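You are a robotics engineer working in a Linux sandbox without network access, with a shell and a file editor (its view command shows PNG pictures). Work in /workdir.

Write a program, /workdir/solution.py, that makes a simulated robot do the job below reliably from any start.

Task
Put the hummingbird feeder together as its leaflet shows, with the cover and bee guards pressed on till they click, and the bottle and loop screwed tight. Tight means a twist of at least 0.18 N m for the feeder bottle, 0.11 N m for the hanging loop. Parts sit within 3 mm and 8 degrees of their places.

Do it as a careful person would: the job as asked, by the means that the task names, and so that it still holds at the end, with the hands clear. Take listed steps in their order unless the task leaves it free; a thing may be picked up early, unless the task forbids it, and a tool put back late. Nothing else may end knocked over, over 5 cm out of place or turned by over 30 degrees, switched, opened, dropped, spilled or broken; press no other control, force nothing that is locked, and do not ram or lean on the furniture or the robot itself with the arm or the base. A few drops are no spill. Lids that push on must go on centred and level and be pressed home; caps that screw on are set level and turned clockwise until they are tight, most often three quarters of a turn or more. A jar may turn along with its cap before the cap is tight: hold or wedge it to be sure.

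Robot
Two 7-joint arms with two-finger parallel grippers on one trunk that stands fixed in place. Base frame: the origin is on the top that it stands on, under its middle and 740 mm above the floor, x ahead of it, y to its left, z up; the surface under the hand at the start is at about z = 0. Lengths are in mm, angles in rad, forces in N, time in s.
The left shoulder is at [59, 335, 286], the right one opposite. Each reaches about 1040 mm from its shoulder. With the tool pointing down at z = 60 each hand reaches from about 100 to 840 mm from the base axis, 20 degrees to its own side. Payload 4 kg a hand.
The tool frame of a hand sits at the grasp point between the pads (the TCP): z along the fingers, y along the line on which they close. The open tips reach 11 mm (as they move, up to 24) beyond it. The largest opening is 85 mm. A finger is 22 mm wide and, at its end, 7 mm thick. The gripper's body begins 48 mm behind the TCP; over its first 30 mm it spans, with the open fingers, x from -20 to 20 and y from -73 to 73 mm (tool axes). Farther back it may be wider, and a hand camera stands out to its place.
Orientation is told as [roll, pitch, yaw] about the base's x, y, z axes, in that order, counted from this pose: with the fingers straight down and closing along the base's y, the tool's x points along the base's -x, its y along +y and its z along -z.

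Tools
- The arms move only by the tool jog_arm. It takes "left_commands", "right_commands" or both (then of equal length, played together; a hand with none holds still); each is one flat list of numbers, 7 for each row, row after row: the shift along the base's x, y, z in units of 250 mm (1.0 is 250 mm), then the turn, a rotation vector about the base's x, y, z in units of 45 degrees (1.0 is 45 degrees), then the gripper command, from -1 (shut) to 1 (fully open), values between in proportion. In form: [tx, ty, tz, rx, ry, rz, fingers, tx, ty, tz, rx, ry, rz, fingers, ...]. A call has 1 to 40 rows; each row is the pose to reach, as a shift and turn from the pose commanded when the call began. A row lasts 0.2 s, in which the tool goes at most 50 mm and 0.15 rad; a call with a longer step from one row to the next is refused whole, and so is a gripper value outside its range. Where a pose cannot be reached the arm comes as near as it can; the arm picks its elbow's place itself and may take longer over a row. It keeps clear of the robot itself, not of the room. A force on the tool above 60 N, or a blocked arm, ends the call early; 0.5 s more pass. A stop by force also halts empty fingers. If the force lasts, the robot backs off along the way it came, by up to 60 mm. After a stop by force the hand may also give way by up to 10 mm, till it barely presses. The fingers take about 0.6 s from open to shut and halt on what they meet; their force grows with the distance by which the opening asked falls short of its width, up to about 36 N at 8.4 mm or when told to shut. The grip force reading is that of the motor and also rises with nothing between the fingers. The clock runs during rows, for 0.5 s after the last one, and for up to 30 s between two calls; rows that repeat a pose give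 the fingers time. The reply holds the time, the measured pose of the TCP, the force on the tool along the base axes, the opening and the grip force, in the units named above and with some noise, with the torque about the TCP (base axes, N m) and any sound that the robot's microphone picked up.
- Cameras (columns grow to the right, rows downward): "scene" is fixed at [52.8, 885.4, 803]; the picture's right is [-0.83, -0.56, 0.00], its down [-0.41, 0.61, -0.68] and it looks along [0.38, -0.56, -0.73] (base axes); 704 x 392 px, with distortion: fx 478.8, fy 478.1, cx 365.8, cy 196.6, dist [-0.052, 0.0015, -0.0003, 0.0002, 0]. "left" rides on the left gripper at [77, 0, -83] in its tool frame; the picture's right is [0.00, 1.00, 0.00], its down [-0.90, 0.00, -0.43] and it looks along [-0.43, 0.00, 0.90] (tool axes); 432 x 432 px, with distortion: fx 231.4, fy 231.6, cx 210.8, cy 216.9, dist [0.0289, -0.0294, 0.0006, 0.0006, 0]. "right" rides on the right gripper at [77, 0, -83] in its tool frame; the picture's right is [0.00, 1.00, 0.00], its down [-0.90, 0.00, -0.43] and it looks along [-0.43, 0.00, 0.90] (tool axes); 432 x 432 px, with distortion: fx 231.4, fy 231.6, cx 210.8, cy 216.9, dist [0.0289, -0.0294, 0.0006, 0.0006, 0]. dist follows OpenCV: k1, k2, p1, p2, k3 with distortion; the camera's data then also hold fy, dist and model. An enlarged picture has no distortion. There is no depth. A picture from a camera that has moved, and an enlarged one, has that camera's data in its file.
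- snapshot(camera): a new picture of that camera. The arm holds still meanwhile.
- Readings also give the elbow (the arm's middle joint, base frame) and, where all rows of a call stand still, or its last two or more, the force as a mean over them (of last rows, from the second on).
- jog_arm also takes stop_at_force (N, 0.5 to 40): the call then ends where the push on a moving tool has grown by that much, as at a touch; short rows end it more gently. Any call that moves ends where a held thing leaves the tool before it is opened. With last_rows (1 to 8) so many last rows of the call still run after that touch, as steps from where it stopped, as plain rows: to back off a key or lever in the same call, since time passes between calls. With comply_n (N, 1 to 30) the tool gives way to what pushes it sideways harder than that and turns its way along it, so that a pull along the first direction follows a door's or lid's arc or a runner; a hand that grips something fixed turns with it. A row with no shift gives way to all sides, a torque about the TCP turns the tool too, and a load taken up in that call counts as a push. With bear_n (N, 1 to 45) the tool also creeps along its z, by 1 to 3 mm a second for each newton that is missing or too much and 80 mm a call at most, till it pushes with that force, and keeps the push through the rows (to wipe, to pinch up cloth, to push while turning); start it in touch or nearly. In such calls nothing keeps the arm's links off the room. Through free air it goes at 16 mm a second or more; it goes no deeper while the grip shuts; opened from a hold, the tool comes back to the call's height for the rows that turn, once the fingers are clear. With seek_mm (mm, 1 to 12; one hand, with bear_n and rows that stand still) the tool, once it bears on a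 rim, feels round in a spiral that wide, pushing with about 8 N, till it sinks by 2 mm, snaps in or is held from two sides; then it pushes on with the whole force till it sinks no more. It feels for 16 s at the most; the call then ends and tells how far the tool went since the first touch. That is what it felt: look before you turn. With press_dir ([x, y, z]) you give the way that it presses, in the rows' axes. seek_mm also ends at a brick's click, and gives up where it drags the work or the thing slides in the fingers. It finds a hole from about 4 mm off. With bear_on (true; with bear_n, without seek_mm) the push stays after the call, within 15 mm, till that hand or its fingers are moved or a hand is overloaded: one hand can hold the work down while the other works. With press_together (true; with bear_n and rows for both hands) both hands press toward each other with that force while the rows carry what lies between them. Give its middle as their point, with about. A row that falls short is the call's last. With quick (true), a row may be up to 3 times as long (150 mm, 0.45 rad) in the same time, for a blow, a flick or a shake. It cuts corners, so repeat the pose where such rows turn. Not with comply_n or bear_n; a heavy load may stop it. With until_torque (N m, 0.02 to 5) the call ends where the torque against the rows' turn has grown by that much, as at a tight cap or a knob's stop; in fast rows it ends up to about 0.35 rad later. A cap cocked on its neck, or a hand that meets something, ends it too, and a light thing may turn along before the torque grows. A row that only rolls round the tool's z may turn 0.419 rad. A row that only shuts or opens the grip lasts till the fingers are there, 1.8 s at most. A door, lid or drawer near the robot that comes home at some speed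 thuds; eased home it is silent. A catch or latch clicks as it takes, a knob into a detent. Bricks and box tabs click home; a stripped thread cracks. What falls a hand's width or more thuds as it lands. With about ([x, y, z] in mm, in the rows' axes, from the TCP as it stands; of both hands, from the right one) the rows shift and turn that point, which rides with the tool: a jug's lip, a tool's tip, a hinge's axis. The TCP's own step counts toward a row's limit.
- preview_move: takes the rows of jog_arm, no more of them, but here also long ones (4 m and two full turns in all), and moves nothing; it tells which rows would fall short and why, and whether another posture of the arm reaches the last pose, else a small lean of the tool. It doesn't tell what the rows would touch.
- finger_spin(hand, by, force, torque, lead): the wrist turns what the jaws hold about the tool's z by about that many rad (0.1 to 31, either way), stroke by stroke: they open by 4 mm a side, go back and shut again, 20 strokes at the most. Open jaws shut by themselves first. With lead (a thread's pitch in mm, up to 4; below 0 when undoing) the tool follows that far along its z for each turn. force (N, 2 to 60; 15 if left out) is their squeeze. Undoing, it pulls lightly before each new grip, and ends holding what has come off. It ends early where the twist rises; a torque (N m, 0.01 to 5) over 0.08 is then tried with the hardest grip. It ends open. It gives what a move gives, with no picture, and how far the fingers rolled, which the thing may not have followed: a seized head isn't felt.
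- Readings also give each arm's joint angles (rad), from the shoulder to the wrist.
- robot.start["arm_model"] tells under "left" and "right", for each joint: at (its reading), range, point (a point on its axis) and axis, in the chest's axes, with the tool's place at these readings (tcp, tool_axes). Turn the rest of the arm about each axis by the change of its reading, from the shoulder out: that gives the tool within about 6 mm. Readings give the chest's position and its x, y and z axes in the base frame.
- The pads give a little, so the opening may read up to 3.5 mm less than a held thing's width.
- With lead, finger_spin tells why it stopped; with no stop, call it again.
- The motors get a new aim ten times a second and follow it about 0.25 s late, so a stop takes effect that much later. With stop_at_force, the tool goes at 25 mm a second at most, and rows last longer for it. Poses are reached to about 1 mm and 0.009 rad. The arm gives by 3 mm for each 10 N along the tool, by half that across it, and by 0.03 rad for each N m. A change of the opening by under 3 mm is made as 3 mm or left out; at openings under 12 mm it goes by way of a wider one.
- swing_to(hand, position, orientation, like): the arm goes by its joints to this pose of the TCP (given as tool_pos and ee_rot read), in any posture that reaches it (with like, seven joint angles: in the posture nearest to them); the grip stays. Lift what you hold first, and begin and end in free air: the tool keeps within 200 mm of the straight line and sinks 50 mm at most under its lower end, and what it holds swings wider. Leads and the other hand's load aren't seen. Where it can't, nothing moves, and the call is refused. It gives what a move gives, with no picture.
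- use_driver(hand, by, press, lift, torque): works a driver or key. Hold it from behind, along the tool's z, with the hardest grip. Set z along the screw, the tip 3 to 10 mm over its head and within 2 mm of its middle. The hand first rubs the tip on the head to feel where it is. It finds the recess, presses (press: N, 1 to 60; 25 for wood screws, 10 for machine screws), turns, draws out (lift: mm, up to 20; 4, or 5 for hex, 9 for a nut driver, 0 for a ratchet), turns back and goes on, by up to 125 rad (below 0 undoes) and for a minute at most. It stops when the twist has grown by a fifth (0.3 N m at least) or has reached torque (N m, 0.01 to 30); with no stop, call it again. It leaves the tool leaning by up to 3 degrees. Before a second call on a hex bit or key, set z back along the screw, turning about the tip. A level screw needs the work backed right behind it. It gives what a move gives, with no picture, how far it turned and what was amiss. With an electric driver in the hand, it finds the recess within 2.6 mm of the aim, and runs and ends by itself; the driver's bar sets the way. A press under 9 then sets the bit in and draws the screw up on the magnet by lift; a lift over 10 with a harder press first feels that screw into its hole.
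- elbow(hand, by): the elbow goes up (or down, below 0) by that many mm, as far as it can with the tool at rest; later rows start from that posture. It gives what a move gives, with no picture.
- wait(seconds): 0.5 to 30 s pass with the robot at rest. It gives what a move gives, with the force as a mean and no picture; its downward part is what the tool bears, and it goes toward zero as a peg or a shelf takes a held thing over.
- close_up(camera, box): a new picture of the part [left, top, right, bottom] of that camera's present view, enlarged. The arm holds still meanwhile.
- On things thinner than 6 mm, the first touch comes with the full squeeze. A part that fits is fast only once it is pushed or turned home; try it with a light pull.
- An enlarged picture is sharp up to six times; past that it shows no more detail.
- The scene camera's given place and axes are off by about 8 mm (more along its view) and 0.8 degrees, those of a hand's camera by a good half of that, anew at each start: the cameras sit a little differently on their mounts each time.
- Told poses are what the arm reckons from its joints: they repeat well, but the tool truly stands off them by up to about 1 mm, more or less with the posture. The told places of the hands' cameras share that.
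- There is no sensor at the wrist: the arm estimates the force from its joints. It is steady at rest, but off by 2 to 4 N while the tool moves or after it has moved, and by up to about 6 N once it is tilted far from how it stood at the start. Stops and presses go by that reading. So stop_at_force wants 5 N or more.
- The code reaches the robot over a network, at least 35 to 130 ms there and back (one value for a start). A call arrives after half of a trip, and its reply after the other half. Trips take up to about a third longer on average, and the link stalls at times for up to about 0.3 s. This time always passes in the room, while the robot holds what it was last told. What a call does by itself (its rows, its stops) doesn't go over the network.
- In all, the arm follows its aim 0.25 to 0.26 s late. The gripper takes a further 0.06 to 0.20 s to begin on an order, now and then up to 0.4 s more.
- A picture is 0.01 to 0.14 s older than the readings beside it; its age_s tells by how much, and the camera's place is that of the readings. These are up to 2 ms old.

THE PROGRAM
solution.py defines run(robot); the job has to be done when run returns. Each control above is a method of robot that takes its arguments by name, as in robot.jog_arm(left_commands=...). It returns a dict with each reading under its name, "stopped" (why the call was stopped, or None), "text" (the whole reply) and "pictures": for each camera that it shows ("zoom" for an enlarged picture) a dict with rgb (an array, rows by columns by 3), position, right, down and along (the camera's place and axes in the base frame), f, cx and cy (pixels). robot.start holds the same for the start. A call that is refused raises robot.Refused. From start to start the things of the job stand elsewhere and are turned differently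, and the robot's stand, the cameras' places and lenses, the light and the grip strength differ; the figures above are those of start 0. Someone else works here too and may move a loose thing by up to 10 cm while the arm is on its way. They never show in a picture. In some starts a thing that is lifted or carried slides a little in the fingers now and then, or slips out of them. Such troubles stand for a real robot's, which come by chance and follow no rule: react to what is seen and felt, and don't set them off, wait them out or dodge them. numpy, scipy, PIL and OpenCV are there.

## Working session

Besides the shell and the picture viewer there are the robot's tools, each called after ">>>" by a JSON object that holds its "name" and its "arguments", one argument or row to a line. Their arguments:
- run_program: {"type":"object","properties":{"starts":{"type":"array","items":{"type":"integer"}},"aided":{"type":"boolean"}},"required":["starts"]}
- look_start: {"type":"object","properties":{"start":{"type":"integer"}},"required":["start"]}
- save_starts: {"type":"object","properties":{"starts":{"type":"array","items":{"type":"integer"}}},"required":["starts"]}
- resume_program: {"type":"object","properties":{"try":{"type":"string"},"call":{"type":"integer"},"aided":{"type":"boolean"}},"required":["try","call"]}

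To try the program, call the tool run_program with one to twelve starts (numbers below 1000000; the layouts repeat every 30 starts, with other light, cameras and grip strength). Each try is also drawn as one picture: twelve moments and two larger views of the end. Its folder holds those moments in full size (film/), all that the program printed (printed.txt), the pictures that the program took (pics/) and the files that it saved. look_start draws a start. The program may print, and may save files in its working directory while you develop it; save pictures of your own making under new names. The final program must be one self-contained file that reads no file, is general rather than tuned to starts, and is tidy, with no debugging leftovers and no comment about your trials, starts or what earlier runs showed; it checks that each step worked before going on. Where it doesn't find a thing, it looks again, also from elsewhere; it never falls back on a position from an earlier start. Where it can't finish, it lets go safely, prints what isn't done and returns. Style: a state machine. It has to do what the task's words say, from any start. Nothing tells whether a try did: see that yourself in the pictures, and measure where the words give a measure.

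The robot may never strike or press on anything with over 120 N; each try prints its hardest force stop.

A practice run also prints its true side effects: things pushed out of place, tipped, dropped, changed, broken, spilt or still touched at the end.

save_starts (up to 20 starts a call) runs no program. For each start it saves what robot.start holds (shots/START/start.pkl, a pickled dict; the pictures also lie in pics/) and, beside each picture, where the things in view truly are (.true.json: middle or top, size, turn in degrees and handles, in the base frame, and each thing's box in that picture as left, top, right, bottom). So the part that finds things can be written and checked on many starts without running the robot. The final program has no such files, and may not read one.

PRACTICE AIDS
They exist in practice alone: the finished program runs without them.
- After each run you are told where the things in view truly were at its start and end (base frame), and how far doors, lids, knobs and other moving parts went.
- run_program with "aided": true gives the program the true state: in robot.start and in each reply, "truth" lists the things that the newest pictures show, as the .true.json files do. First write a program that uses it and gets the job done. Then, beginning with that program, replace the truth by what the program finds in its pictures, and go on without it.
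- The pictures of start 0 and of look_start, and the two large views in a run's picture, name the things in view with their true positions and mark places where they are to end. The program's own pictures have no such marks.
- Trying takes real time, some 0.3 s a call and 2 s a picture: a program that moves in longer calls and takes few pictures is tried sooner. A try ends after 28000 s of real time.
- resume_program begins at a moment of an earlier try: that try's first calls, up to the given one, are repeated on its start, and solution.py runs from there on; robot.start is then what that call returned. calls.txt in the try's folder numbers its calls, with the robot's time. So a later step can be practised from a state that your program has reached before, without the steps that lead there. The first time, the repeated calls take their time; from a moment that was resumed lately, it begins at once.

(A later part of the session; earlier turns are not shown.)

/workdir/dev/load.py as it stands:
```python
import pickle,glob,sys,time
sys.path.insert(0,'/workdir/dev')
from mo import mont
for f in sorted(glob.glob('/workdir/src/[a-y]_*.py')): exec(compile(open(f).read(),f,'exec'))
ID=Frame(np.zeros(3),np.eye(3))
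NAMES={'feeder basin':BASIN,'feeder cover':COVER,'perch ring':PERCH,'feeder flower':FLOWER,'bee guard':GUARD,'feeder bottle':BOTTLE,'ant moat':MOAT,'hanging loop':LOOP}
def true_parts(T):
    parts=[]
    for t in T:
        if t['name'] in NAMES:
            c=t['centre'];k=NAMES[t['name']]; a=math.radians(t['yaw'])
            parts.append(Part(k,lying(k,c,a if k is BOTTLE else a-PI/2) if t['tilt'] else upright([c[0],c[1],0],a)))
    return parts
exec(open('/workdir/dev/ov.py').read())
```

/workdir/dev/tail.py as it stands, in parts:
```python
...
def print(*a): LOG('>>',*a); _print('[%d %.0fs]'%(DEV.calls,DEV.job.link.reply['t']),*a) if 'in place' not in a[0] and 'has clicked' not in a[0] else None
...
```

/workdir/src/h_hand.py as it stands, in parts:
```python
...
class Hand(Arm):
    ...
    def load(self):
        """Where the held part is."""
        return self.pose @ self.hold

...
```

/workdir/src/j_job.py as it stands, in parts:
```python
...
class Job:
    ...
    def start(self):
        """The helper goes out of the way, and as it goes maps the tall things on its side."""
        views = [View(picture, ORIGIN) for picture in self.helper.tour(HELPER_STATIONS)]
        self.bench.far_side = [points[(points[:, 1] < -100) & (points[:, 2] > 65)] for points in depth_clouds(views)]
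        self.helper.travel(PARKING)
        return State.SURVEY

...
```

```bash
cd /workdir && cat src/g_bench* src/i_eye*
```

```text
# --------------------------------------------------------------------------- what stands where

MAP_LOW, MAP_HIGH = (-60, -450), (800, 800)
FAR_SIDE = -300    # to the right of this the working hand hardly reaches
ROBOT_COLUMNS = np.array([[60, 335, 48, 340], [60, -335, 48, 340], [0, 0, 70, 500]], float)


class Feeder:
    """The parts that are together so far, each with its place in the feeder's frame."""

    def __init__(self):
        self.frame, self.places, self.turn_known = None, [], True

    def count(self, kind):
        return sum(other is kind for other, _ in self.places)

    def open_places(self, kind):
        """Where a part of this kind is still to go."""
        points = circle(PORT_CIRCLE, kind.seat, 4) if kind.count > 1 else [UP * kind.seat]
        return [upright(point) for point in points
                if not any(other is kind and norm(place.p - point) < 1 for other, place in self.places)]

    def parts(self):
        return [Part(kind, self.frame @ place) for kind, place in self.places]

    def shape(self, *shown):
        """Its pieces. Only those of the kinds named show their edges; the others just hide what is behind them."""
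        pieces = []
        for kind, place in self.places:
            if kind in shown:
                pieces += [(cue, place.apply(points)) for cue, points in kind.shape]
            elif kind is FLOWER:
                pieces.append((None, place.apply(lathe((16, 0), (16, 10)))))
            elif kind is not BASIN:
                pieces += [(None, place.apply(points)) for cue, points in kind.shape if cue != "hole"]
        return pieces


class Bench:
    """The loose parts, the feeder, the other things and the bare table top."""

    def __init__(self):
        self.parts, self.feeder, self.site = [], Feeder(), None
        self.room = self.sure_room = ROBOT_COLUMNS    # with and without the specks that may be errors of depth
        self.far_side = []                            # clouds of points from the helper's camera
        self.mistakes, self.margins = [], None

    def loose(self, kind):
        return [part for part in self.parts if part.kind is kind]

    def columns(self, without=None, feeder=True):
        parts = [part for part in self.parts if part is not without] + (self.feeder.parts() if feeder else [])
        return np.vstack([self.room] + [part.columns() for part in parts])

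    def read(self, views, gains, clouds):
        """Makes the map anew from wide views and the points that they show in depth."""
        overview = Overview(views, gains, MAP_LOW, MAP_HIGH, ROBOT_COLUMNS[:1])
        self.follow_feeder(overview)
        together, before, self.parts = self.feeder.parts(), self.parts, []
        tall = room_columns(clouds, together)

        def doubts(hit):
            return len(same_as(hit, self.mistakes)), not same_as(hit, before), hit.middle[1] < FAR_SIDE

        for kind in KINDS:
            wanted = kind.count - self.feeder.count(kind)
            hits = sorted(overview.find(kind) if wanted else [], key=doubts)
            self.parts += [hit for hit in hits if plausible(hit, self.parts + together, tall)][:wanted]
        for part in self.parts:
            part.troubles = sum(old.troubles for old in same_as(part, before))
        self.room, self.sure_room = (self.room_from(clouds + self.far_side, least) for least in (1, 5))
        self.margins = overview.table_margins(self.parts + together)

    def room_from(self, clouds, least):
        """The columns of the robot and of the other things. Any within the feeder are errors of depth."""
        together = self.feeder.parts()
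        columns = room_columns(clouds, self.parts + together, least)
        if together:
            columns = columns[distances(columns, np.vstack([part.columns() for part in together])) > 0]
        return np.vstack([ROBOT_COLUMNS, columns])

    def follow_feeder(self, overview):
        """Finds the feeder by its widest part, in case it has been moved."""
        feeder = self.feeder
        kind = next((kind for kind in (PERCH, COVER, BASIN) if feeder.count(kind)), None)
        for hit in overview.find(kind, kind.seat)[:1] if kind else []:
            if 8 < norm(hit.frame.p - feeder.frame.p) < 150:
                feeder.frame, feeder.turn_known = upright(hit.frame.p, feeder.frame.yaw), False
                self.site = hit.frame.p

    def forget_specks(self):
        """Keeps only the sure columns of the room; tells whether that changes anything."""
        changed, self.room = len(self.room) > len(self.sure_room), self.sure_room
        return changed

    def spots(self, shoulder, radius, step):
        """Points with that much table round them, where the hand can work from straight above."""
        x, y = np.mgrid[MAP_LOW[0]:MAP_HIGH[0]:step, MAP_LOW[1]:MAP_HIGH[1]:step]
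        points = np.c_[x.ravel(), y.ravel(), np.zeros(x.size)]
        cells = ((points[:, :2] - MAP_LOW) / CELL).astype(int)
        reach = np.hypot(*(points - shoulder)[:, :2].T)
        ahead = points[:, 0] > 170 + 0.4 * np.maximum(0, 100 - points[:, 1])
        keep = (self.margins[cells[:, 1], cells[:, 0]] > radius) & (reach > 275) & (reach < 580) & ahead
        return points[keep], reach[keep]

    def free_spots(self, shoulder, part, radius):
        """Places (cost, point) to lay a part aside, clear of the other things and of the site."""
        points, reach = self.spots(shoulder, max(radius + 12, 35), 16)
        room = np.minimum(distances(points, self.columns(part)), np.hypot(*(points - self.site)[:, :2].T) - 90) - radius
        costs = (((reach - 380) / 200) ** 2 + np.maximum(0, 45 - room) / 15
                 + np.hypot(*(points - part.frame.p)[:, :2].T) / 400)
        order = [k for k in np.argsort(costs) if room[k] > 8]
        return [(costs[k], points[k]) for k in order[:150]]

    def site_cost(self, points, part):
        """What it costs to build at these points on account of a loose part: 1 or more to lay it aside."""
        gap = distances(points, part.columns())
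        if part.kind is BASIN:
            return np.zeros(len(points))
        if part.kind in (COVER, PERCH):
            return np.where(gap < 66, math.inf, np.maximum(0, 80 - gap) / 30)
        return np.where(gap < (100 if part.kind in (BOTTLE, LOOP) else 86), {BOTTLE: 5, LOOP: 2}.get(part.kind, 1), 0)

    def choose_site(self, shoulder, other_shoulder):
        """Where to build: easy for both arms, with as few parts to lay aside as may be."""
        points, reach = self.spots(shoulder, 62, 8)
        room = np.minimum(distances(points, self.sure_room), distances(points, self.room) + 40)
        tall = distances(points, self.sure_room[self.sure_room[:, 3] > 90])
        across = np.hypot(*(points - other_shoulder)[:, :2].T)
        costs = (((reach - 410) / 130) ** 2 + (np.maximum(0, 590 - across) / 80) ** 2
                 + (np.maximum(0, across - 780) / 80) ** 2 + (np.maximum(0, 140 - room) / 25) ** 2
                 + (np.maximum(0, 175 - tall) / 25) ** 2 + sum(self.site_cost(points, part) for part in self.parts))
        costs[(reach < 320) | (room < 100)] = math.inf
        if not np.isfinite(costs).any():
            raise Lost("there is no room to build the feeder")
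        self.site = points[costs.argmin()]

    def in_the_way(self, part):
        """The parts to lay aside first: those on the site of the basin, and those that crowd a troublesome part."""
        return [other for other in self.parts if other is not part and (
            part.kind is BASIN and self.site_cost(self.site[None], other)[0] >= 1
            or part.troubles > other.troubles + 1 and gap_between(part, other) < 35)]


def distances(points, columns):
    """For each point, how far the nearest column stands from it."""
    return np.array([(np.hypot(*(columns[:, :2] - point[:2]).T) - columns[:, 2]).min(initial=999) for point in points])


def gap_between(part, other):
    own = part.columns()
    return (distances(own, other.columns()) - own[:, 2]).min()


def same_as(part, others):
    return [other for other in others if other.kind is part.kind and norm(other.middle - part.middle) < 20]


def plausible(part, others, tall):
    """Whether a likely part lies on the table in a place that nothing else takes."""
    own = part.columns()
    over = tall[tall[:, 3] > own[:, 3].max() + 30]
    crowded = np.sum(distances(over, own) < 6) > 2 + part.kind.radius / 4
    return not crowded and all(gap_between(part, other) > -6 for other in others)


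# --------------------------------------------------------------------------- looking

FAR_STATIONS = [(520 + 20 * (-1) ** k, math.radians(35 - 11 * k), 370, -0.5, 0) for k in range(10)]
NEAR_STATIONS = [(250 + 20 * (-1) ** k, math.radians(20 * k - 65), 330, -PI, 0) for k in range(8)]
HELPER_STATIONS = [(480 + 20 * (-1) ** k, math.radians(46 - 11 * k), 400, -0.6, 0) for k in range(8)]


def turned(frame, angle, pivot):
    """The frame turned about the vertical through the height pivot of its own axis."""
    centre = frame.apply([0, 0, pivot])
    return Frame(centre + turn_z(angle) @ (frame.p - centre), turn_z(angle) @ frame.R)


def find_upright(photo, shape, guess, hidden, reach, period=0.0, turn_known=False):
    """Fits an upright shape: its place first and then, unless it is round, its turn."""
    size = max(np.hypot(*points[:, :2].T).max() for _, points in shape)
    coarse = np.arange(0, period, 0.3) if period and size < 20 else [0.0]
    frame = photo.search(shape, [turned(guess, angle, 0) for angle in coarse], reach, hidden)
    if period and size >= 20 and not turn_known:
        frame = photo.fit(shape, frame, (3, 3, 0, 0, 0, 0), hidden).frame
        marks = [(cue if 30 < norm(points[:, :2].mean(0)) < 60 else None, points) for cue, points in shape]
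        frame = photo.search(marks, [turned(frame, angle, 0) for angle in np.arange(-period / 2, period / 2, 0.025)], 0, hidden)
    return photo.fit(shape, frame, (3, 3, 0, 0, 0, 0.1 if period else 0), hidden)


def find_part(photo, kind, guess, reach):
    """Fits a loose part that rests much as the guess has it."""
    if Part(kind, guess).stands:
        return find_upright(photo, kind.shape, guess, photo.hand, reach, kind.period)
    pivot = kind.height / 2
    shape = [(None if cue == "pale" else cue, points) for cue, points in kind.shape if cue != "hole"]
    if Part(kind, guess).upside_down:
        return find_upright(photo, shape + [("hole", lathe((5.8, 0)))], guess, photo.hand, reach)
    frames = [turned(guess, angle, pivot) for angle in np.arange(-10, 11) * min(0.067, 1.4 / pivot)]
    frame = photo.search(shape, frames, reach, photo.hand)
    return photo.fit(shape, frame, (3, 3, 0, 0, 0, 0.1), photo.hand, pivot=pivot)


def ways_to_rest(part):
    """Frames in which a part may rest about where it was seen; the small ones tumble when they fall."""
    kind, spot = part.kind, part.middle * [1, 1, 0]
    if kind not in SMALL_KINDS:
        return [part.frame]
    frames = [lying(kind, spot, part.bearing + k * TAU / 5, rest) for k in range(5) for rest in kind.rests]
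    return frames + [upright(spot)] + [Frame(spot + UP * kind.height, turn_y(PI))] * (kind is GUARD)


class Eye:
    """The camera on the working hand."""

    def __init__(self, hand):
        self.hand, self.mount_error, self.gains = hand, ORIGIN, None
        self.lens = hand.link.robot.start["pictures"][hand.side]

    def photo(self, point, radius):
        """An enlarged picture of what lies within the radius of a point."""
        local = (self.hand.pose @ CAMERA_MOUNT @ self.mount_error).inverse().apply(point)
        size, scale = len(self.lens["rgb"]), self.lens["f"] / local[2]
        half = min(size // 2 - 1, max(36, round(radius * scale)))
        centre = np.clip([self.lens["cx"], self.lens["cy"]] + scale * local[:2], half, size - half)
        picture = self.hand.picture([int(v) for v in (*(centre - half), *(centre + half))])
        photo = Photo(View(picture, self.mount_error, self.hand.gap), self.gains)
        if self.hand.held:
            photo.hand |= photo.mask([self.hand.load.apply(points) for _, points in self.hand.held.kind.shape], 1.5)
        return photo

    def sweep(self, shift):
        """Wide pictures of the whole bench, from two arcs high above it."""
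        pictures = self.hand.tour(np.add(FAR_STATIONS + NEAR_STATIONS, [0, shift, 0, 0, 0]))
        self.gains = table_colour([View(picture, self.mount_error) for picture in pictures])
        return pictures

    def study(self, pictures):
        """Hands the bench the views of a sweep, with the points that they show in depth."""
        views = [View(picture, self.mount_error) for picture in pictures]
        clouds = depth_clouds(views[:len(FAR_STATIONS)]) + depth_clouds(views[len(FAR_STATIONS):])
        self.hand.bench.read(views, self.gains, clouds)

    def calibrate(self, guard):
        """Finds how the camera sits on the hand, from photos of a bee guard from many sides."""
        hand, photos = self.hand, []
        views = [((0, 0), 66), ((50, 30), 100), ((30, -40), 170)]
        for twist in np.linspace(-5.4, -0.8, 5):
            views.reverse()
            for aside, height in views:
                pose = tool_pose(guard.frame.p + UP * (height + 20), hand.polar(guard.frame)[1] + twist)
                pose = pose.moved(-pose.R @ [*aside, 0])
                try:
                    hand.travel(pose)
                except Trouble:
                    continue
                photos.append(self.photo(guard.middle, 28))
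        error, miss = mount_error(photos, GUARD.shape, guard.frame) if len(photos) >= 10 else (None, math.inf)
        if miss < 0.5:
            self.mount_error = error
        return miss < 0.5

    def locate(self, part):
        """Puts right the place of a loose part, from where the hand is."""
        kind = part.kind
        photo = self.photo(part.middle, max(kind.radius, kind.height / 2) + 18)
        fit = find_part(photo, kind, part.frame, 8)
        if fit.support < 0.9:
            others = [find_part(photo, kind, guess, 22) for guess in ways_to_rest(part)]
            fit = max(fit, *others, key=lambda other: other.support + 0.08 * (other.frame.R[:, 2] @ part.frame.R[:, 2]))
        if fit.support < 0.52:
            self.hand.bench.mistakes.append(part)
            raise Lost(f"the {kind.name} is not where it was")
        part.frame = fit.frame

    def locate_feeder(self):
        """Puts right the place and turn of the feeder, by the parts that are fast on its base."""
        feeder = self.hand.bench.feeder
        photo = self.photo(feeder.frame.apply([0, 0, 30]), 82)
        shape, period = (feeder.shape(COVER, GUARD), PI / 2) if feeder.count(COVER) else (feeder.shape(BASIN), 0)
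        for reach in (6, 22):
            fit = find_upright(photo, shape, feeder.frame, photo.hand, reach, period, feeder.turn_known and reach == 6)
            if fit.support > 0.55 and fit.length > 50:
                feeder.frame, feeder.turn_known = fit.frame, True
                return photo
        raise Lost("the feeder is not where it was")

    def locate_rod(self):
        """Puts right the place of the feeder by its top, where the moat and the loop go."""
        feeder = self.hand.bench.feeder
        photo = self.photo(feeder.frame.apply([0, 0, 165]), 45)
        frame, reach = feeder.frame, 14
        for kind in (MOAT, BOTTLE) if feeder.count(MOAT) else (BOTTLE,):
            fit = find_upright(photo, feeder.shape(kind), frame, photo.hand, reach)
            if fit.support < 0.45:
                raise Lost("the feeder is not where it was")
            frame, reach = fit.frame, 1.5
        feeder.frame = frame
        return photo

    def sees_in_place(self, photo, kind, place):
        """Whether the photo shows a part at its place on the feeder."""
        frame = self.hand.bench.feeder.frame @ place
        fit = find_upright(photo, kind.shape, frame, photo.hand, 5, kind.period, turn_known=True)
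        return fit.support > 0.45 and norm(fit.frame.p - frame.p) < 2.5
```

```bash
cd /workdir && cat src/d_parts* && cat dev/tail.py dev/tail_loop.py
```

```text
# --------------------------------------------------------------------------- the parts

PORT_CIRCLE = 41.0


def lathe(*profile, at=(0, 0, 0), count=48):
    """The corners of a turned piece, from pairs of radius and height."""
    return np.vstack([circle(radius, z, count) for radius, z in profile]) + at


def spun(cue, points, count, first=0.0):
    return [(cue, points @ turn_z(first + k * TAU / count).T) for k in range(count)]


def hoop(cue, radius, thickness, count):
    section = circle(thickness, 0, 10)[:, [0, 2, 1]] + [radius, 0, 0]
    return spun(cue, np.vstack([section, section @ turn_z(TAU / count).T]), count)


def bar(inner, outer, low, high):
    return np.array([(x, y, z) for x in (inner, outer) for y in (-1.9, 1.9) for z in (low, high)])


# Each shape is a list of convex pieces with the cue that shows their edges (None: it only hides what is behind).
SHAPES = {
    "basin": [("red", lathe((45, 0), (54.4, 12), (54.9, 23.2), (54.3, 24), count=72))],
    "cover": [("red", lathe((58.5, 0), (58.9, 10.8), count=72)), ("red", lathe((20, 11), (20, 32))),
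              ("hole", lathe((16, 33)))]
    + [piece for post in spun("red", lathe((3.7, 17), (3.7, 23), at=(PORT_CIRCLE, 0, 0), count=16), 4)
       for piece in (post, ("hole", lathe((1.4, 24), at=[*post[1].mean(0)[:2], 0], count=16)))],
    "perch ring": [(cue, points + [0, 0, 2.6]) for cue, points in hoop("green", 71.9, 2.4, 32)]
    + spun("green", bar(22, 64, 16, 20), 4, PI / 4) + spun(None, bar(62, 74, 4, 19), 4, PI / 4)
    + [("green", lathe((24.2, 14), (24.2, 24)))],
    "flower": spun(None, lathe((8.3, 0), (8.3, 9), at=(6.8, 0, 0)), 5)
    + spun("white", lathe((8.3, 10), at=(6.8, 0, 0)), 5) + [("hole", lathe((4.55, 7)))],
    "bee guard": [("yellow", lathe((7.4, 0), (7.4, 11), (5.4, 14))), ("hole", lathe((2, 14)))],
    "bottle": [("red", lathe((24.2, 0), (24.2, 16.8))), (None, lathe((22, 17), (28.5, 30), (28.5, 96), (22, 106))),
               ("rich", lathe((22.8, 106.5), (22.8, 110), (21.5, 111))), ("pale", lathe((4, 111.5), (4, 133.5))),
               ("pale", lathe((4, 133.5), (4, 144.2), (3.1, 145)))],
    "ant moat": [("blue", lathe((23.8, 0), (26.9, 21.3), (26, 22.2))), ("hole", lathe((4.5, 22)))],
    "hanging loop": [("black", lathe((9.9, 0), (9.9, 16.4)))]
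    + [(cue, points[:, [2, 0, 1]] + [0, 0, 27.9]) for cue, points in hoop("black", 11, 2.9, 16)],
}


@dataclass(frozen=True)
class Kind:
    """A sort of part. Its own frame has z along its axis and the origin in the middle of its foot."""
    name: str
    count: int
    bulk: tuple            # discs (radius, from z, to z) that cover it
    seat: float            # the height of its foot in the finished feeder
    width: float           # where the fingers take it
    wall: tuple            # the heights between which they take it; their tips go down to the lower
    opening: float
    period: float = 0.0    # the turn after which it looks the same; 0 for a round part
    rests: tuple = ()      # how it may lie on its side: its roll, the rise of its axis and the height of its middle

    @property
    def radius(self):
        return max(radius for radius, _, _ in self.bulk)

    @property
    def height(self):
        return self.bulk[-1][2]

    @property
    def gaps(self):
        """The least and most that the opening may read in a good hold."""
        return max(self.width - 4, 1.5), self.width + 3.5

    @property
    def shape(self):
        return SHAPES[self.name]


BASIN = Kind("basin", 1, ((55, 0, 24),), 0, 4.5, (13, 24), 24)
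COVER = Kind("cover", 1, ((59, 0, 11), (45, 11, 24), (20, 24, 33)), 17, 39, (17, 33), 54, PI / 2)
PERCH = Kind("perch ring", 1, ((74.5, 0, 24),), 14, 48.5, (17, 24), 62, PI / 2)
FLOWER = Kind("flower", 4, ((15, 0, 10),), 28, 30, (2, 7), 44, TAU / 5)
GUARD = Kind("bee guard", 4, ((7.5, 0, 14),), 35, 15, (5.5, 11), 31, rests=((0, 0.085, 7.2),))
BOTTLE = Kind("bottle", 1, ((28, 0, 111), (4, 111, 145)), 38, 56, (90, 106), 76, rests=((0, 0, 28),))
MOAT = Kind("ant moat", 1, ((27, 0, 22),), 149, 53.5, (7, 21), 70)
LOOP = Kind("hanging loop", 1, ((10, 0, 17), (14, 17, 42)), 171, 20, (6.5, 16), 38, PI,
            rests=((0, 0, 10), (0.7, -0.07, 9.8), (-0.7, -0.07, 9.8), (0, -0.28, 8.3)))
KINDS = (BASIN, COVER, PERCH, FLOWER, GUARD, BOTTLE, MOAT, LOOP)


@dataclass(frozen=True)
class Fitting:
    """How a kind of part goes on. The heights are those of its foot over the table."""
    rim: float       # it rests this high if it misses
    caught: float    # below this it has gone in
    goal: float      # the hand takes it this far
    hop: float       # the step of the search for its place
    aside: float     # how far the hand stands aside to see past it
    pitch: float = 0.0
    torque: float = 0.0    # the twist to tighten it with, in N m, well above the least that is asked


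FITTINGS = {
    COVER: Fitting(24, 21, 17, 1.5, 85),
    PERCH: Fitting(36, 30, 20, 1.5, 0),
    FLOWER: Fitting(41, 36, 32.5, 0.9, 28),
    GUARD: Fitting(41, 38.5, 35, 0.9, 28),
    BOTTLE: Fitting(50, 48.2, 44, 1.2, 60, pitch=4, torque=0.33),
    MOAT: Fitting(183, 158, 148, 0.9, 45),
    LOOP: Fitting(183, 179.5, 175, 0.8, 30, pitch=2, torque=0.24),
}


def lying(kind, middle, bearing, rest=None):
    """The frame of a part on its side, its top toward the bearing."""
    roll, rise, z = rest or kind.rests[0]
    axes = turn_z(bearing) @ turn_y(PI / 2 - rise) @ turn_z(roll)
    return Frame(np.array([middle[0], middle[1], z]) - axes[:, 2] * kind.height / 2, axes)


@dataclass(eq=False)
class Part:
    kind: Kind
    frame: Frame
    troubles: int = 0

    @property
    def middle(self):
        return self.frame.apply([0, 0, self.kind.height / 2])

    @property
    def stands(self):
        return self.frame.R[2, 2] > 0.7

    @property
    def upside_down(self):
        return self.frame.R[2, 2] < -0.7

    @property
    def bearing(self):
        """Where the top of a lying part points."""
        return math.atan2(self.frame.R[1, 2], self.frame.R[0, 2])

    @property
    def opening(self):
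        return self.kind.opening + 6 * (not self.stands)

    def balls(self):
        """Balls (x, y, z, radius) in its own frame that cover it."""
        balls = []
        for radius, low, high in self.kind.bulk:
            size = min(radius, (high - low) / 2)
            for z in np.linspace(low + size, high - size, math.ceil((high - low) / size) - 1):
                ring = circle(radius - size, z, 1 if radius == size else math.ceil(4 * (radius - size) / size) + 4)
                balls += [(*c, size) for c in ring]
        return np.array(balls)

    def columns(self):
        """Upright columns (x, y, radius, top) that cover it where it is."""
        if self.stands:
            return np.array([(*self.frame.p[:2], r, self.frame.p[2] + top) for r, _, top in self.kind.bulk])
        balls = self.balls()
        centres = self.frame.apply(balls[:, :3])
        return np.c_[centres[:, :2], balls[:, 3], centres[:, 2] + balls[:, 3]]


def clearance(poses, balls, columns):
    """For each pose, the least distance between balls that ride on the tool and upright columns."""
    places = np.array([pose.apply(balls[:, :3]) for pose in poses])
    least = np.full(len(poses), 60.0)
    for k, centres in enumerate(places):
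        low, high = centres[:, :2].min(0) - 105, centres[:, :2].max(0) + 105
        near = columns[np.all((columns[:, :2] + columns[:, 2:3] > low)
                              & (columns[:, :2] - columns[:, 2:3] < high), 1)]
        if len(near):
            aside = np.hypot(centres[:, :1] - near[:, 0], centres[:, 1:2] - near[:, 1]) - near[:, 2]
            above = centres[:, 2:] - near[:, 3]
            apart = np.hypot(np.maximum(aside, 0), np.maximum(above, 0)) - balls[:, 3:]
            least[k] = min(least[k], apart.min())
    return least




# ======================= development only
import re, pickle, time, traceback, os
NAMES={'feeder basin':BASIN,'feeder cover':COVER,'perch ring':PERCH,'feeder flower':FLOWER,'bee guard':GUARD,'feeder bottle':BOTTLE,'ant moat':MOAT,'hanging loop':LOOP}
np.set_printoptions(precision=1,suppress=True,linewidth=220)
class DEV: log=[]; truth=[]; n=0; job=None; photos=[]; fits=0; sweeps=[]; t0=time.time(); calls=0
def LOG(*a): DEV.log.append(' '.join(str(x) for x in a))
_print=print
def print(*a): LOG('>>',*a); _print('[%d %.0fs]'%(DEV.calls,DEV.job.link.reply['t']),*a) if 'in place' not in a[0] and 'has clicked' not in a[0] else None
def true_of(kind,p):
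    c=[t for t in DEV.truth if NAMES.get(t['name']) is kind]
    t=min(c,key=lambda t:norm(np.subtract(t['centre'],p)),default=None)
    return t and 'T %s d=%s yaw %s tilt %s z %s'%(t['centre'],np.subtract(t['centre'],p),t['yaw'],t['tilt'],t['foot_top_z'])
class Spy:
    def __init__(s,r): s.r=r; s.start=r.start; s.Refused=r.Refused
    def __getattr__(s,name):
        def call(**k):
            DEV.calls+=1
            try: r=getattr(s.r,name)(**k)
            except s.r.Refused as e: LOG('  #%d REFUSED'%DEV.calls,name,e); raise
            if r.get('truth'): DEV.truth=r['truth']
            if name in('jog_arm','elbow'):
                side='right' if 'right_commands' in k or k.get('hand')=='right' else 'left'
                extra=[re.sub(r'stopped in row (\d+) .\w+ hand.: the force.*',r'STOP\1',l)[:170] for l in r['text'].split('\n') if not l.startswith(('left_','right_','chest','t:')) and 'joints allow' not in l and 'approached as far' not in l or 'approached as far' in l and name!='elbow']
                LOG('  #%d t%.0f'%(DEV.calls,r['t']),side[0],name[:3],len(k.get(side+'_commands',[]))//7,''.join('%s%s'%(a[:2],b) for a,b in k.items() if 'commands' not in a and name!='elbow'),r[side+'_tool_pos'],'F',r[side+'_force'],'g',r[side+'_finger_gap'],'J',np.round(r[side+'_joint angles'],1),*(['Rm',r.get('right_mean force')] if DEV.job.brace else []),*extra)
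            elif name=='preview_move' and 'short' in r['text']: LOG('  #%d preview'%DEV.calls,r['text'][:260].replace('\n',' '))
            return r
        return call
def wrapm(cls,name,before=None,after=None):
    f=getattr(cls,name)
    def g(self,*a,**k):
        if before: before(self,*a,**k)
        r=f(self,*a,**k)
        if after: after(self,r,*a,**k)
        return r
    setattr(cls,name,g)
for st in State:
    if st is not State.DONE: wrapm(Job,st.name.lower(),lambda j,st=st:LOG('==',st.name,j.part and j.part.kind.name,'real %.0f'%(time.time()-DEV.t0)))
def overlay(ph,shape,fr,hidden,size=432,text=''):
    s=size/ph.rgb.shape[0]; im=cv2.resize(ph.view.rgb[...,::-1],None,fx=s,fy=s,interpolation=cv2.INTER_CUBIC).copy()
    o=ph.outline(shape,fr,hidden)
    if len(o):
        px=ph.view.project(fr.apply(o.points)); sc=ph.view.scale(fr.apply(o.points).mean(0)); off,there=ph.edges(o,px,max(2,round(.7*sc))); ok=there&(np.abs(off)<max(1.3,.6*sc))
        for p,k in zip(px,ok): cv2.circle(im,tuple(np.round(((p+.5)*s-.5)*4).astype(int)),3,(0,255,0) if k else (255,0,255),-1,cv2.LINE_AA,2)
    cv2.putText(im,text,(3,14),0,0.45,(0,255,255),1); return im
def spyfit(f):
    def g(photo,shape,guess,hidden,reach,*a,**k):
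        t=time.time(); r=f(photo,shape,guess,hidden,reach,*a,**k); DEV.fits+=1
        txt='#%d.%d sup %.2f len %d'%(DEV.calls,DEV.fits,r.support,r.length)
        LOG('   fit',txt,'reach',reach,r.frame.p,'moved',r.frame.p-guess.p,'yaw %.1f'%math.degrees(r.frame.yaw),'doubt %.2f %.2f %.3f'%tuple(r.doubt[[0,1,5]]),'%.1fs'%(time.time()-t))
        cv2.imwrite('fit_%04d_%03d.jpg'%(DEV.calls,DEV.fits),overlay(photo,shape,r.frame,hidden,text=txt)); return r
    return g
find_upright=spyfit(find_upright)
_fp=find_part
def find_part(photo,kind,guess,reach):
    r=_fp(photo,kind,guess,reach)
    if abs(guess.R[2,2])<0.7:
        DEV.fits+=1; p=Part(kind,r.frame); txt='#%d.%d lying sup %.2f len %d'%(DEV.calls,DEV.fits,r.support,r.length)
        if reach<10 or r.support>0.5:
            LOG('   fit',txt,'reach',reach,p.middle,'bearing %.0f rise %.2f roll %.2f'%(math.degrees(p.bearing),r.frame.R[2,2],r.frame.R[2,1])); cv2.imwrite('fit_%04d_%03d.jpg'%(DEV.calls,DEV.fits),overlay(photo,kind.shape,r.frame,photo.hand,text=txt))
    return r
def _loc(e,r,part): LOG('   located',part.kind.name,part.middle,'yaw %.0f up %.1f'%(math.degrees(part.frame.yaw if part.stands else part.bearing),part.frame.R[2,2]),true_of(part.kind,part.middle))
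wrapm(Eye,'locate',after=_loc)
def _feed(e,r,*a,**k):
    f=e.hand.bench.feeder; h=e.hand
    p=f.parts()[min(1,len(f.places)-1)]; LOG('   feeder',f.frame.p,'yaw %.1f'%math.degrees(f.frame.yaw),true_of(p.kind,p.middle))
    if h.held: LOG('   held',true_of(h.held.kind,Part(h.held.kind,h.load).middle))
    else: p=f.parts()[-1]; LOG('   last',p.kind.name,true_of(p.kind,p.middle))
wrapm(Eye,'locate_feeder',after=_feed); wrapm(Eye,'locate_rod',after=_feed)
def _pic(a,r,box=None):
    h=DEV.job.hand; DEV.photos.append(dict(call=DEV.calls,pic=r,truth=DEV.truth,gap=a.gap,held=h.held and h.held.kind.name,load=(h.load.p,h.load.R),side=a.side))
wrapm(Arm,'picture',after=_pic)
def _read(b,r,*a):
    for p in b.parts: LOG('   map',p.kind.name,p.middle,'' if p.stands else 'lying %.0f'%math.degrees(p.bearing))
wrapm(Bench,'read',after=_read)
wrapm(Bench,'choose_site',after=lambda b,r,*a:LOG('   site',b.site,[p.kind.name for p in b.in_the_way(b.loose(BASIN)[0])]))
wrapm(Hand,'reach',after=lambda h,o,*a,**k:LOG('   reached',h.side,o.pose.p,'twist %.2f lean %.0f cost %.1f'%(h.polar(o.pose)[3],math.degrees(o.pose.lean),o.cost)))
wrapm(Eye,'calibrate',after=lambda e,r,g:LOG('   calibrated',r,e.mount_error.p,rotation_vector(e.mount_error.R)*1000,'offset',e.hand.offset))
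def _zlog(h,r,*a,**k):
    if h.held: LOG('     foot',h.load.p)
wrapm(Hand,'feel',after=_zlog); wrapm(Hand,'roll',after=_zlog); wrapm(Hand,'bear',after=_zlog)
def run(robot):
    DEV.job=job=Job(Spy(robot))
    try: job.run()
    except BaseException: LOG(traceback.format_exc()); _print(traceback.format_exc()[-600:])
    finally:
        open('log.txt','w').write('\n'.join(DEV.log)+'\n')
        pickle.dump(dict(photos=DEV.photos,error=(job.eye.mount_error.p,job.eye.mount_error.R),gains=job.eye.gains,start={k:v for k,v in robot.start.items()}),open('data.pkl','wb'))
def chaos(job):
    h,b=job.hand,job.bench
    job.start(); job.survey(); job.calibrate(); b.choose_site(h.shoulder,job.helper.shoulder)
    rng=np.random.default_rng(int(abs(b.site[0]+b.site[1])))
    def truth(part):
        h.picture()
        c=[t for t in DEV.truth if NAMES.get(t['name']) is part.kind]
        return min(c,key=lambda t:norm(np.subtract(t['centre'],part.middle)),default=None)
    loop=b.loose(LOOP)[0]; guard=min(b.loose(GUARD),key=lambda p:norm(p.middle[:2]-[390,300]))
    def stand_up(part):
        steps=[]
        for _ in range(5):
            try:
                job.take(part); was=part.stands; steps.append('%s g%.0f l%.0f'%('S' if was else 'L%.2f/%.2f'%(part.frame.R[2,1],part.frame.R[2,2]),h.width,math.degrees(h.pose.lean)))
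                if was: print(part.kind.name,steps); return True
                job.put_aside(can_stand(h.hold))
            except Trouble as e:
                steps.append(str(e)[-25:]); job.make_safe(); h.rise(60); t=truth(part)
                if t: part.frame=lying(part.kind,t['centre'],math.radians(t['yaw']-90))
        print(part.kind.name,'FAILED',steps)
    for k in range(9):
        part=loop if k<7 else guard
        LOG('== TEST',k)
        if not stand_up(part): continue
        spots=b.free_spots(h.shoulder,part,45)
        if not spots: print('no spot'); break
        h.travel(tool_pose(spots[0][1]+UP*75,h.polar(upright(spots[0][1]))[1]-PI+rng.uniform(-1,1)))
        h.go(tool_pose(h.aim.p,h.aim.yaw,rng.uniform(0.5,0.8))); h.go(h.aim.moved(-UP*15))
        part.frame=h.load; h.held=None; h.fingers(45); h.go(tool_pose(h.aim.p+UP*110,h.aim.yaw)); t=truth(part)
        if t: part.frame=lying(part.kind,np.add(t['centre'],rng.uniform(-5,5,3)),math.radians(t['yaw']-90)+rng.uniform(-.3,.3))
Job.run=chaos
```

```bash
cd /workdir && ls -d runs/* 2>/dev/null | tail -3; ls | head -30; grep -rh "REFUSED" $(ls -d */040* 2>/dev/null) --include=log.txt | cut -c1-330 | head -14
```

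```text
runs/040_start12
runs/040_start5
runs/040_start7
__pycache__
dev
pics
runs
shots
solution.py
src
start0
  #210 REFUSED swing_to it found no way there; nothing moved
  #211 REFUSED swing_to it found no way there; nothing moved
  #212 REFUSED swing_to it found no way there; nothing moved
  #213 REFUSED swing_to it found no way there; nothing moved
  #214 REFUSED swing_to it found no way there; nothing moved
  #215 REFUSED swing_to it found no way there; nothing moved
  #216 REFUSED swing_to it found no way there; nothing moved
  #217 REFUSED swing_to it found no way there; nothing moved
  #218 REFUSED swing_to it found no way there; nothing moved
  #219 REFUSED swing_to it found no way there; nothing moved
  #220 REFUSED swing_to it found no way there; nothing moved
  #221 REFUSED swing_to it found no way there; nothing moved
  #142 REFUSED swing_to it found no way there; nothing moved
  #143 REFUSED swing_to it found no way there; nothing moved
```

```bash
cd /workdir && for s in 5 7 12; do echo "--- $s"; grep -n "REFUSED" runs/040_start$s/log.txt | cut -d' ' -f1-3 | tr '\n' ' ' | cut -c1-400; echo; done; grep -n -B32 -m1 "REFUSED" runs/040_start7/log.txt | cut -c1-210 | grep -v "   fit"; grep -A30 -m1 "REFUSED" runs/040_start7/log.txt | grep -v REFUSED| cut -c1-250
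```

```text
--- 5
163:  #142 164:  #143 165:  #144 166:  #145 167:  #146 168:  #147 169:  #148 170:  #149 171:  #150 172:  #151 173:  #152 174:  #153 178:  #157 179:  #158 180:  #159 181:  #160 182:  #161 183:  #162 184:  #163 185:  #164 186:  #165 187:  #166 188:  #167 189:  #168 201:  #180 202:  #181 203:  #182 204:  #183 205:  #184 313:  #260 314:  #261 315:  #262 316:  #263 317:  #264 318:  #265 319:  #266 320:

--- 7
337:  #270 338:  #271 339:  #272 340:  #273 341:  #274 342:  #275 343:  #276 344:  #277 345:  #278 346:  #279 347:  #280 348:  #281 352:  #285 353:  #286 354:  #287 355:  #288 356:  #289 357:  #290 358:  #291 359:  #292 360:  #293 361:  #294 362:  #295 363:  #296 374:  #307 375:  #308 

--- 12
234:  #210 235:  #211 236:  #212 237:  #213 238:  #214 239:  #215 240:  #216 241:  #217 242:  #218 243:  #219 244:  #220 245:  #221 

305-  #250 t434 l jog 6  [375.9, -49.0, 89.4] F [0.5, 0.1, 1.8] g 32.7 J [ 0.6  0.7 -0.4  1.6  0.3  0.9 -0. ]
306-   reached left [374.9 -49.   26. ] twist -3.38 lean -0 cost 4.0
307-  #251 t435 l jog 2  [375.8, -48.2, 67.5] F [-0.1, -0.5, 0.9] g 32.7 J [ 0.6  0.8 -0.4  1.7  0.3  0.8 -0. ]
308-  #252 t438 l jog 14 st8 [376.1, -48.6, 25.7] F [1.0, 0.1, 0.9] g 32.7 J [ 0.7  0.8 -0.3  1.7  0.4  0.7 -0.1]
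309-  #253 t440 l jog 3  [376.2, -48.6, 25.9] F [1.4, 0.5, 1.7] g 19.8 J [ 0.7  0.8 -0.3  1.7  0.4  0.7 -0.1]
310-  #255 t445 l jog 19  [349.5, -28.7, 75.7] F [0.4, -1.1, 1.4] g 19.8 J [ 1.   0.7  0.2  1.8 -0.2  0.7 -1.7]
311-   reached left [348.4 -29.3  28.9] twist -1.28 lean -0 cost 1.4
312-  #256 t446 l jog 2  [348.9, -29.5, 48.2] F [1.2, -0.2, 0.0] g 19.8 J [ 1.   0.7  0.2  1.8 -0.2  0.7 -1.7]
313-  #257 t449 l jog 14 st6 [349.2, -29.5, 26.0] F [-0.9, -0.2, 2.3] g 19.8 J [ 1.   0.7  0.2  1.8 -0.2  0.6 -1.7] STOP14
314-     foot [344.8 -35.2  14.2]
315-  #258 t450 l jog 2  [349.2, -29.6, 26.8] F [-0.1, -0.3, 0.3] g 19.8 J [ 1.   0.7  0.2  1.8 -0.2  0.6 -1.7]
316-  #259 t452 l jog 3  [349.2, -29.7, 26.8] F [-0.1, -0.4, 0.4] g 44.5 J [ 1.   0.7  0.2  1.8 -0.2  0.6 -1.7]
317-  #260 t453 l jog 2  [349.1, -28.6, 72.3] F [-0.3, -1.0, 0.3] g 44.5 J [ 1.   0.7  0.2  1.8 -0.2  0.7 -1.7]
318-  #262 t454 l jog 5  [357.4, -18.5, 104.3] F [0.4, 0.8, 0.0] g 60.4 J [ 1.   0.6  0.2  1.8 -0.1  0.8 -1.5]
319-   reached left [356.2 -18.5 104.3] twist -1.49 lean -0 cost 16.0
330-   located hanging loop [356.4 -18.1   8.3] yaw 55 up -0.3 T [358.0, -18.0, 8.0] d=[ 1.6  0.1 -0.3] yaw 148.0 tilt 105 z [-10.0, 26.0]
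331-  #265 t466 l jog 27  [394.6, 36.7, 54.8] F [-1.7, 1.7, 2.5] g 44.5 J [ 0.4  1.1  0.4  1.7  2.  -1.5 -0.3]
332-   reached left [362.5  -9.4  23.4] twist -4.48 lean 60 cost 0.5
333-  #266 t467 l jog 2  [384.2, 20.6, 44.1] F [-1.9, 1.6, 1.5] g 44.5 J [ 0.4  1.1  0.3  1.7  2.  -1.5 -0.3]
334-  #267 t470 l jog 14 st8 [363.3, -9.2, 23.5] F [-2.1, 1.6, 2.3] g 44.5 J [ 0.5  1.1  0.3  1.7  1.9 -1.4 -0.2]
335-  #268 t472 l jog 3  [363.5, -10.2, 25.7] F [-1.7, 0.3, 5.6] g 19.8 J [ 0.5  1.1  0.3  1.7  1.9 -1.4 -0.2]
336-  #269 t475 l jog 13  [326.1, 32.4, 418.4] F [-1.0, -0.2, 0.6] g 19.8 J [ 1.2  0.2  0.6  1.3  3.  -1.7 -1.7]
337:  #270 REFUSED swing_to it found no way there; nothing moved
  #282 preview left hand would fall short: row 7, 8, 9, 10, 11, 12, 13, 14, 15, 16, 17, 18, 19 (row 7: the arm would meet the robot's body; short by 4.0 mm and 0.07 rad; another posture of the arm reaches the last pose)
  #283 preview left hand would fall short: row 9, 10, 11, 12, 13, 14, 15, 16, 17, 18, 19 (row 9: the arm would meet the robot's body; short by 43.0 mm and 0.017 rad; another posture of the arm reaches the last pose)
  #284 t479 l jog 2  [326.3, 32.3, 419.2] F [-0.1, -1.1, 0.0] g 19.8 J [ 1.2  0.2  0.6  1.3  3.  -1.7 -1.7]
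  #298 t483 l jog 18  [362.3, -9.5, 74.5] F [-3.4, 1.1, 2.3] g 19.8 J [ 0.5  1.   0.4  1.8  1.9 -1.5 -0.3]
   reached left [361.7  -9.9  28.7] twist -4.48 lean 60 cost 1.3
  #299 t484 l jog 2  [361.9, -9.7, 48.5] F [-2.4, 0.5, 2.3] g 19.8 J [ 0.5  1.1  0.4  1.8  1.9 -1.5 -0.2]
  #300 t488 l jog 14 st6 [362.6, -9.1, 26.1] F [-2.1, 1.2, 3.2] g 19.8 J [ 0.5  1.1  0.4  1.7  1.8 -1.5 -0.2] STOP14
```

```bash
cd /workdir && python3 -c "
import pickle,numpy as np
s=pickle.load(open('shots/0/start.pkl','rb'))
m=s['arm_model']['left']
for k,v in m.items(): print(k,np.round(v,3).tolist())
"; ls dev | tr '\n' ' '
```

```text
at [-0.136, 0.524, 0.576, 1.404, -0.287, 1.297, -2.413]
range [[-3.054, 3.054], [-2.199, 2.199], [-3.054, 3.054], [0.035, 2.531], [-3.054, 3.054], [-2.042, 2.042], [-3.054, 3.054]]
point [[60.0, 330.0, -128.3], [59.3, 335.3, 0.0], [162.8, 356.0, 182.1], [270.8, 365.4, 362.5], [424.3, 494.1, 304.4], [500.5, 561.8, 275.7], [500.6, 561.7, 108.3]]
axis [[0.0, 0.0, -1.0], [-0.136, 0.991, 0.0], [0.496, 0.068, 0.866], [-0.581, 0.767, 0.273], [0.718, 0.641, -0.27], [-0.666, 0.746, 0.0], [-0.0, 0.0, -1.0]]
E0.pkl a.png cache_029_start2_0.pkl cache_029_start2_1.pkl cache_029_start6_0.pkl cache_029_start6_1.pkl cache_029_start7_0.pkl cache_029_start7_1.pkl cache_029_start7_2.pkl cache_034_start3_1.pkl cache_034_start4_2.pkl cache_038_start10_0.pkl cache_038_start11_0.pkl cache_038_start12_0.pkl cache_038_start13_0.pkl cache_038_start13_1.pkl cache_038_start14_0.pkl cache_038_start15_0.pkl cache_038_start2_0.pkl cache_038_start5_0.pkl cache_038_start6_0.pkl cache_038_start7_0.pkl cache_038_start8_0.pkl cache_038_start8_4.pkl cache_038_start9_0.pkl cal.py e1.py e2.py e3.py e_collect.py e_survey.py geo.py lay.py lib0.py load.py m0.png m1.png m2.png m3.png maps.py mk.sh mo.py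 mont.py ov.py rb.py solution_029.py src_029 src_034 src_038 src_old st.py sub.py t1.py t10.py t11.py t12.py t13.py t14.py t15.py t16.py t17.py t18.py t19.py t2.py t20.py t21.py t22.py t3.py t4.py t5.py t6.py t7.py t8.py t9.py tail.py tail_chaos.py tail_j.py tail_leaf.py tail_loop.py tail_r.py tr.py x1.py x10.py x11.py x12.py x13.py x14.py x2.py x3.py x4.py x5.py x6.py x7.py x8.py x9.py x_head.py Traceback (most recent call last):
  File "<string>", line 5, in <module>
    for k,v in m.items(): print(k,np.round(v,3).tolist())
                                  ~~~~~~~~^^^^^
    return _wrapfunc(a, 'round', decimals=decimals, out=out)
    return _wrapit(obj, method, *args, **kwds)
    result = getattr(arr, method)(*args, **kwds)
numpy._core._exceptions._UFuncOutputCastingError: Cannot cast ufunc 'multiply' output from dtype('float64') to dtype('bool') with casting rule 'same_kind'
```

```bash
cd /workdir && cat dev/tail_r.py dev/sub.py dev/rb.py
```

```text
RUN,AT,YAW,UPTO,OWED='038_start8',(531,63,0),-91,MOAT,None
_run=run
def _start(job):
    f=job.feeder; f.frame=upright(AT,math.radians(YAW)); f.turn_known=False
    for k in KINDS:
        f.places+=[(k,pl) for pl in f.open_places(k)]
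        if k is UPTO: break
    job.eye.mount_error=Frame(*D['error']); job.calibrated=True; job.bench.site=f.frame.p; job.owed=OWED
    views = [View(picture, ORIGIN) for picture in job.helper.tour(HELPER_STATIONS)]
    job.bench.far_side = [points[(points[:, 1] < -100) & (points[:, 2] > 65)] for points in depth_clouds(views)]
    job.helper.travel(PARKING)
    return State.SURVEY
Job.start=_start
def run(robot):
    global D
    D=pickle.load(open('/workdir/runs/%s/data.pkl'%RUN,'rb'))
    robot.start['pictures']=D['start']['pictures']; robot.start.setdefault('arm_model',D['start']['arm_model'])
    _run(robot)
def sub(f,a,b):
    f=f if '/' in f else __import__('glob').glob('/workdir/src/%s_*.py'%f)[0]
    s=open(f).read(); assert s.count(a)==1,(f,a,s.count(a)); open(f,'w').write(s.replace(a,b))
def between(f,a,b,new):
    f=f if '/' in f else __import__('glob').glob('/workdir/src/%s_*.py'%f)[0]
    s=open(f).read(); assert s.count(a)==1,(f,a,s.count(a)); i=s.index(a); j=s.index(b,i) if b else len(s); open(f,'w').write(s[:i]+new+s[j:])
exec(open('/workdir/dev/load.py').read())
import os
np.set_printoptions(precision=1,suppress=True,linewidth=200)
class R: pass
def load_run(run):
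    D=pickle.load(open('/workdir/runs/%s/data.pkl'%run,'rb'))
    wide=[p for p in D['photos'] if p['side']=='left' and 'dist' in p['pic'] and p['pic']['position'][2]>385]
    D['sweeps']=[wide[k:k+18] for k in range(0,len(wide)-17,18)]
    D['err']=Frame(*D['error'])
    return D
def clouds_of(D,run,k):
    f='/workdir/dev/cache_%s_%d.pkl'%(run,k)
    views=[View(p['pic'],D['err']) for p in D['sweeps'][k]]
    if os.path.exists(f): return views,pickle.load(open(f,'rb'))
    clouds=[stereo_points(arc[k],[arc[k-1],arc[k+1]]) for arc in (views[:10],views[10:]) for k in range(1,len(arc)-1)]
    pickle.dump(clouds,open(f,'wb')); return views,clouds
def rebuild(run,k=0,feeder=None):
    D=load_run(run); r=R(); r.start=D['start']; link=Link(r); b=Bench()
    if feeder: feeder(b.feeder)
    views,clouds=clouds_of(D,run,k)
    b.read(views,table_colour(views),clouds)
    return D,b,Hand(link,'left',b),Hand(link,'right',b),views,clouds
def draw(b,name='/workdir/dev/a.png',extra=()):
    s=1.0; im=np.full((int(900*s),int(1250*s),3),255,np.uint8)
    def px(x,y): return (int((800-y)*s),int((830-x)*s))
    for i in range(0,b.margins.shape[0],2):
        for j in range(0,b.margins.shape[1],2):
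            if b.margins[i,j]>0: cv2.circle(im,px(MAP_LOW[0]+j*CELL,MAP_LOW[1]+i*CELL),3,(225,225,225),-1)
    for x,y,r,t in b.room:
        c=cv2.applyColorMap(np.uint8([[min(255,t)]]),cv2.COLORMAP_JET)[0,0]
        cv2.circle(im,px(x,y),int(r*s),tuple(int(v) for v in c),-1)
    for p in b.parts+b.feeder.parts():
        for x,y,r,t in p.columns(): cv2.circle(im,px(x,y),int(r*s),(0,0,0),1)
    for x,y in extra: cv2.drawMarker(im,px(x,y),(255,0,255),0,10)
    for v in range(0,801,100): cv2.putText(im,str(v),px(v,795),0,0.4,(0,0,0))
    for v in range(-400,801,100): cv2.putText(im,str(v),px(-55,v),0,0.4,(0,0,0))
    cv2.imwrite(name,im); return im
```

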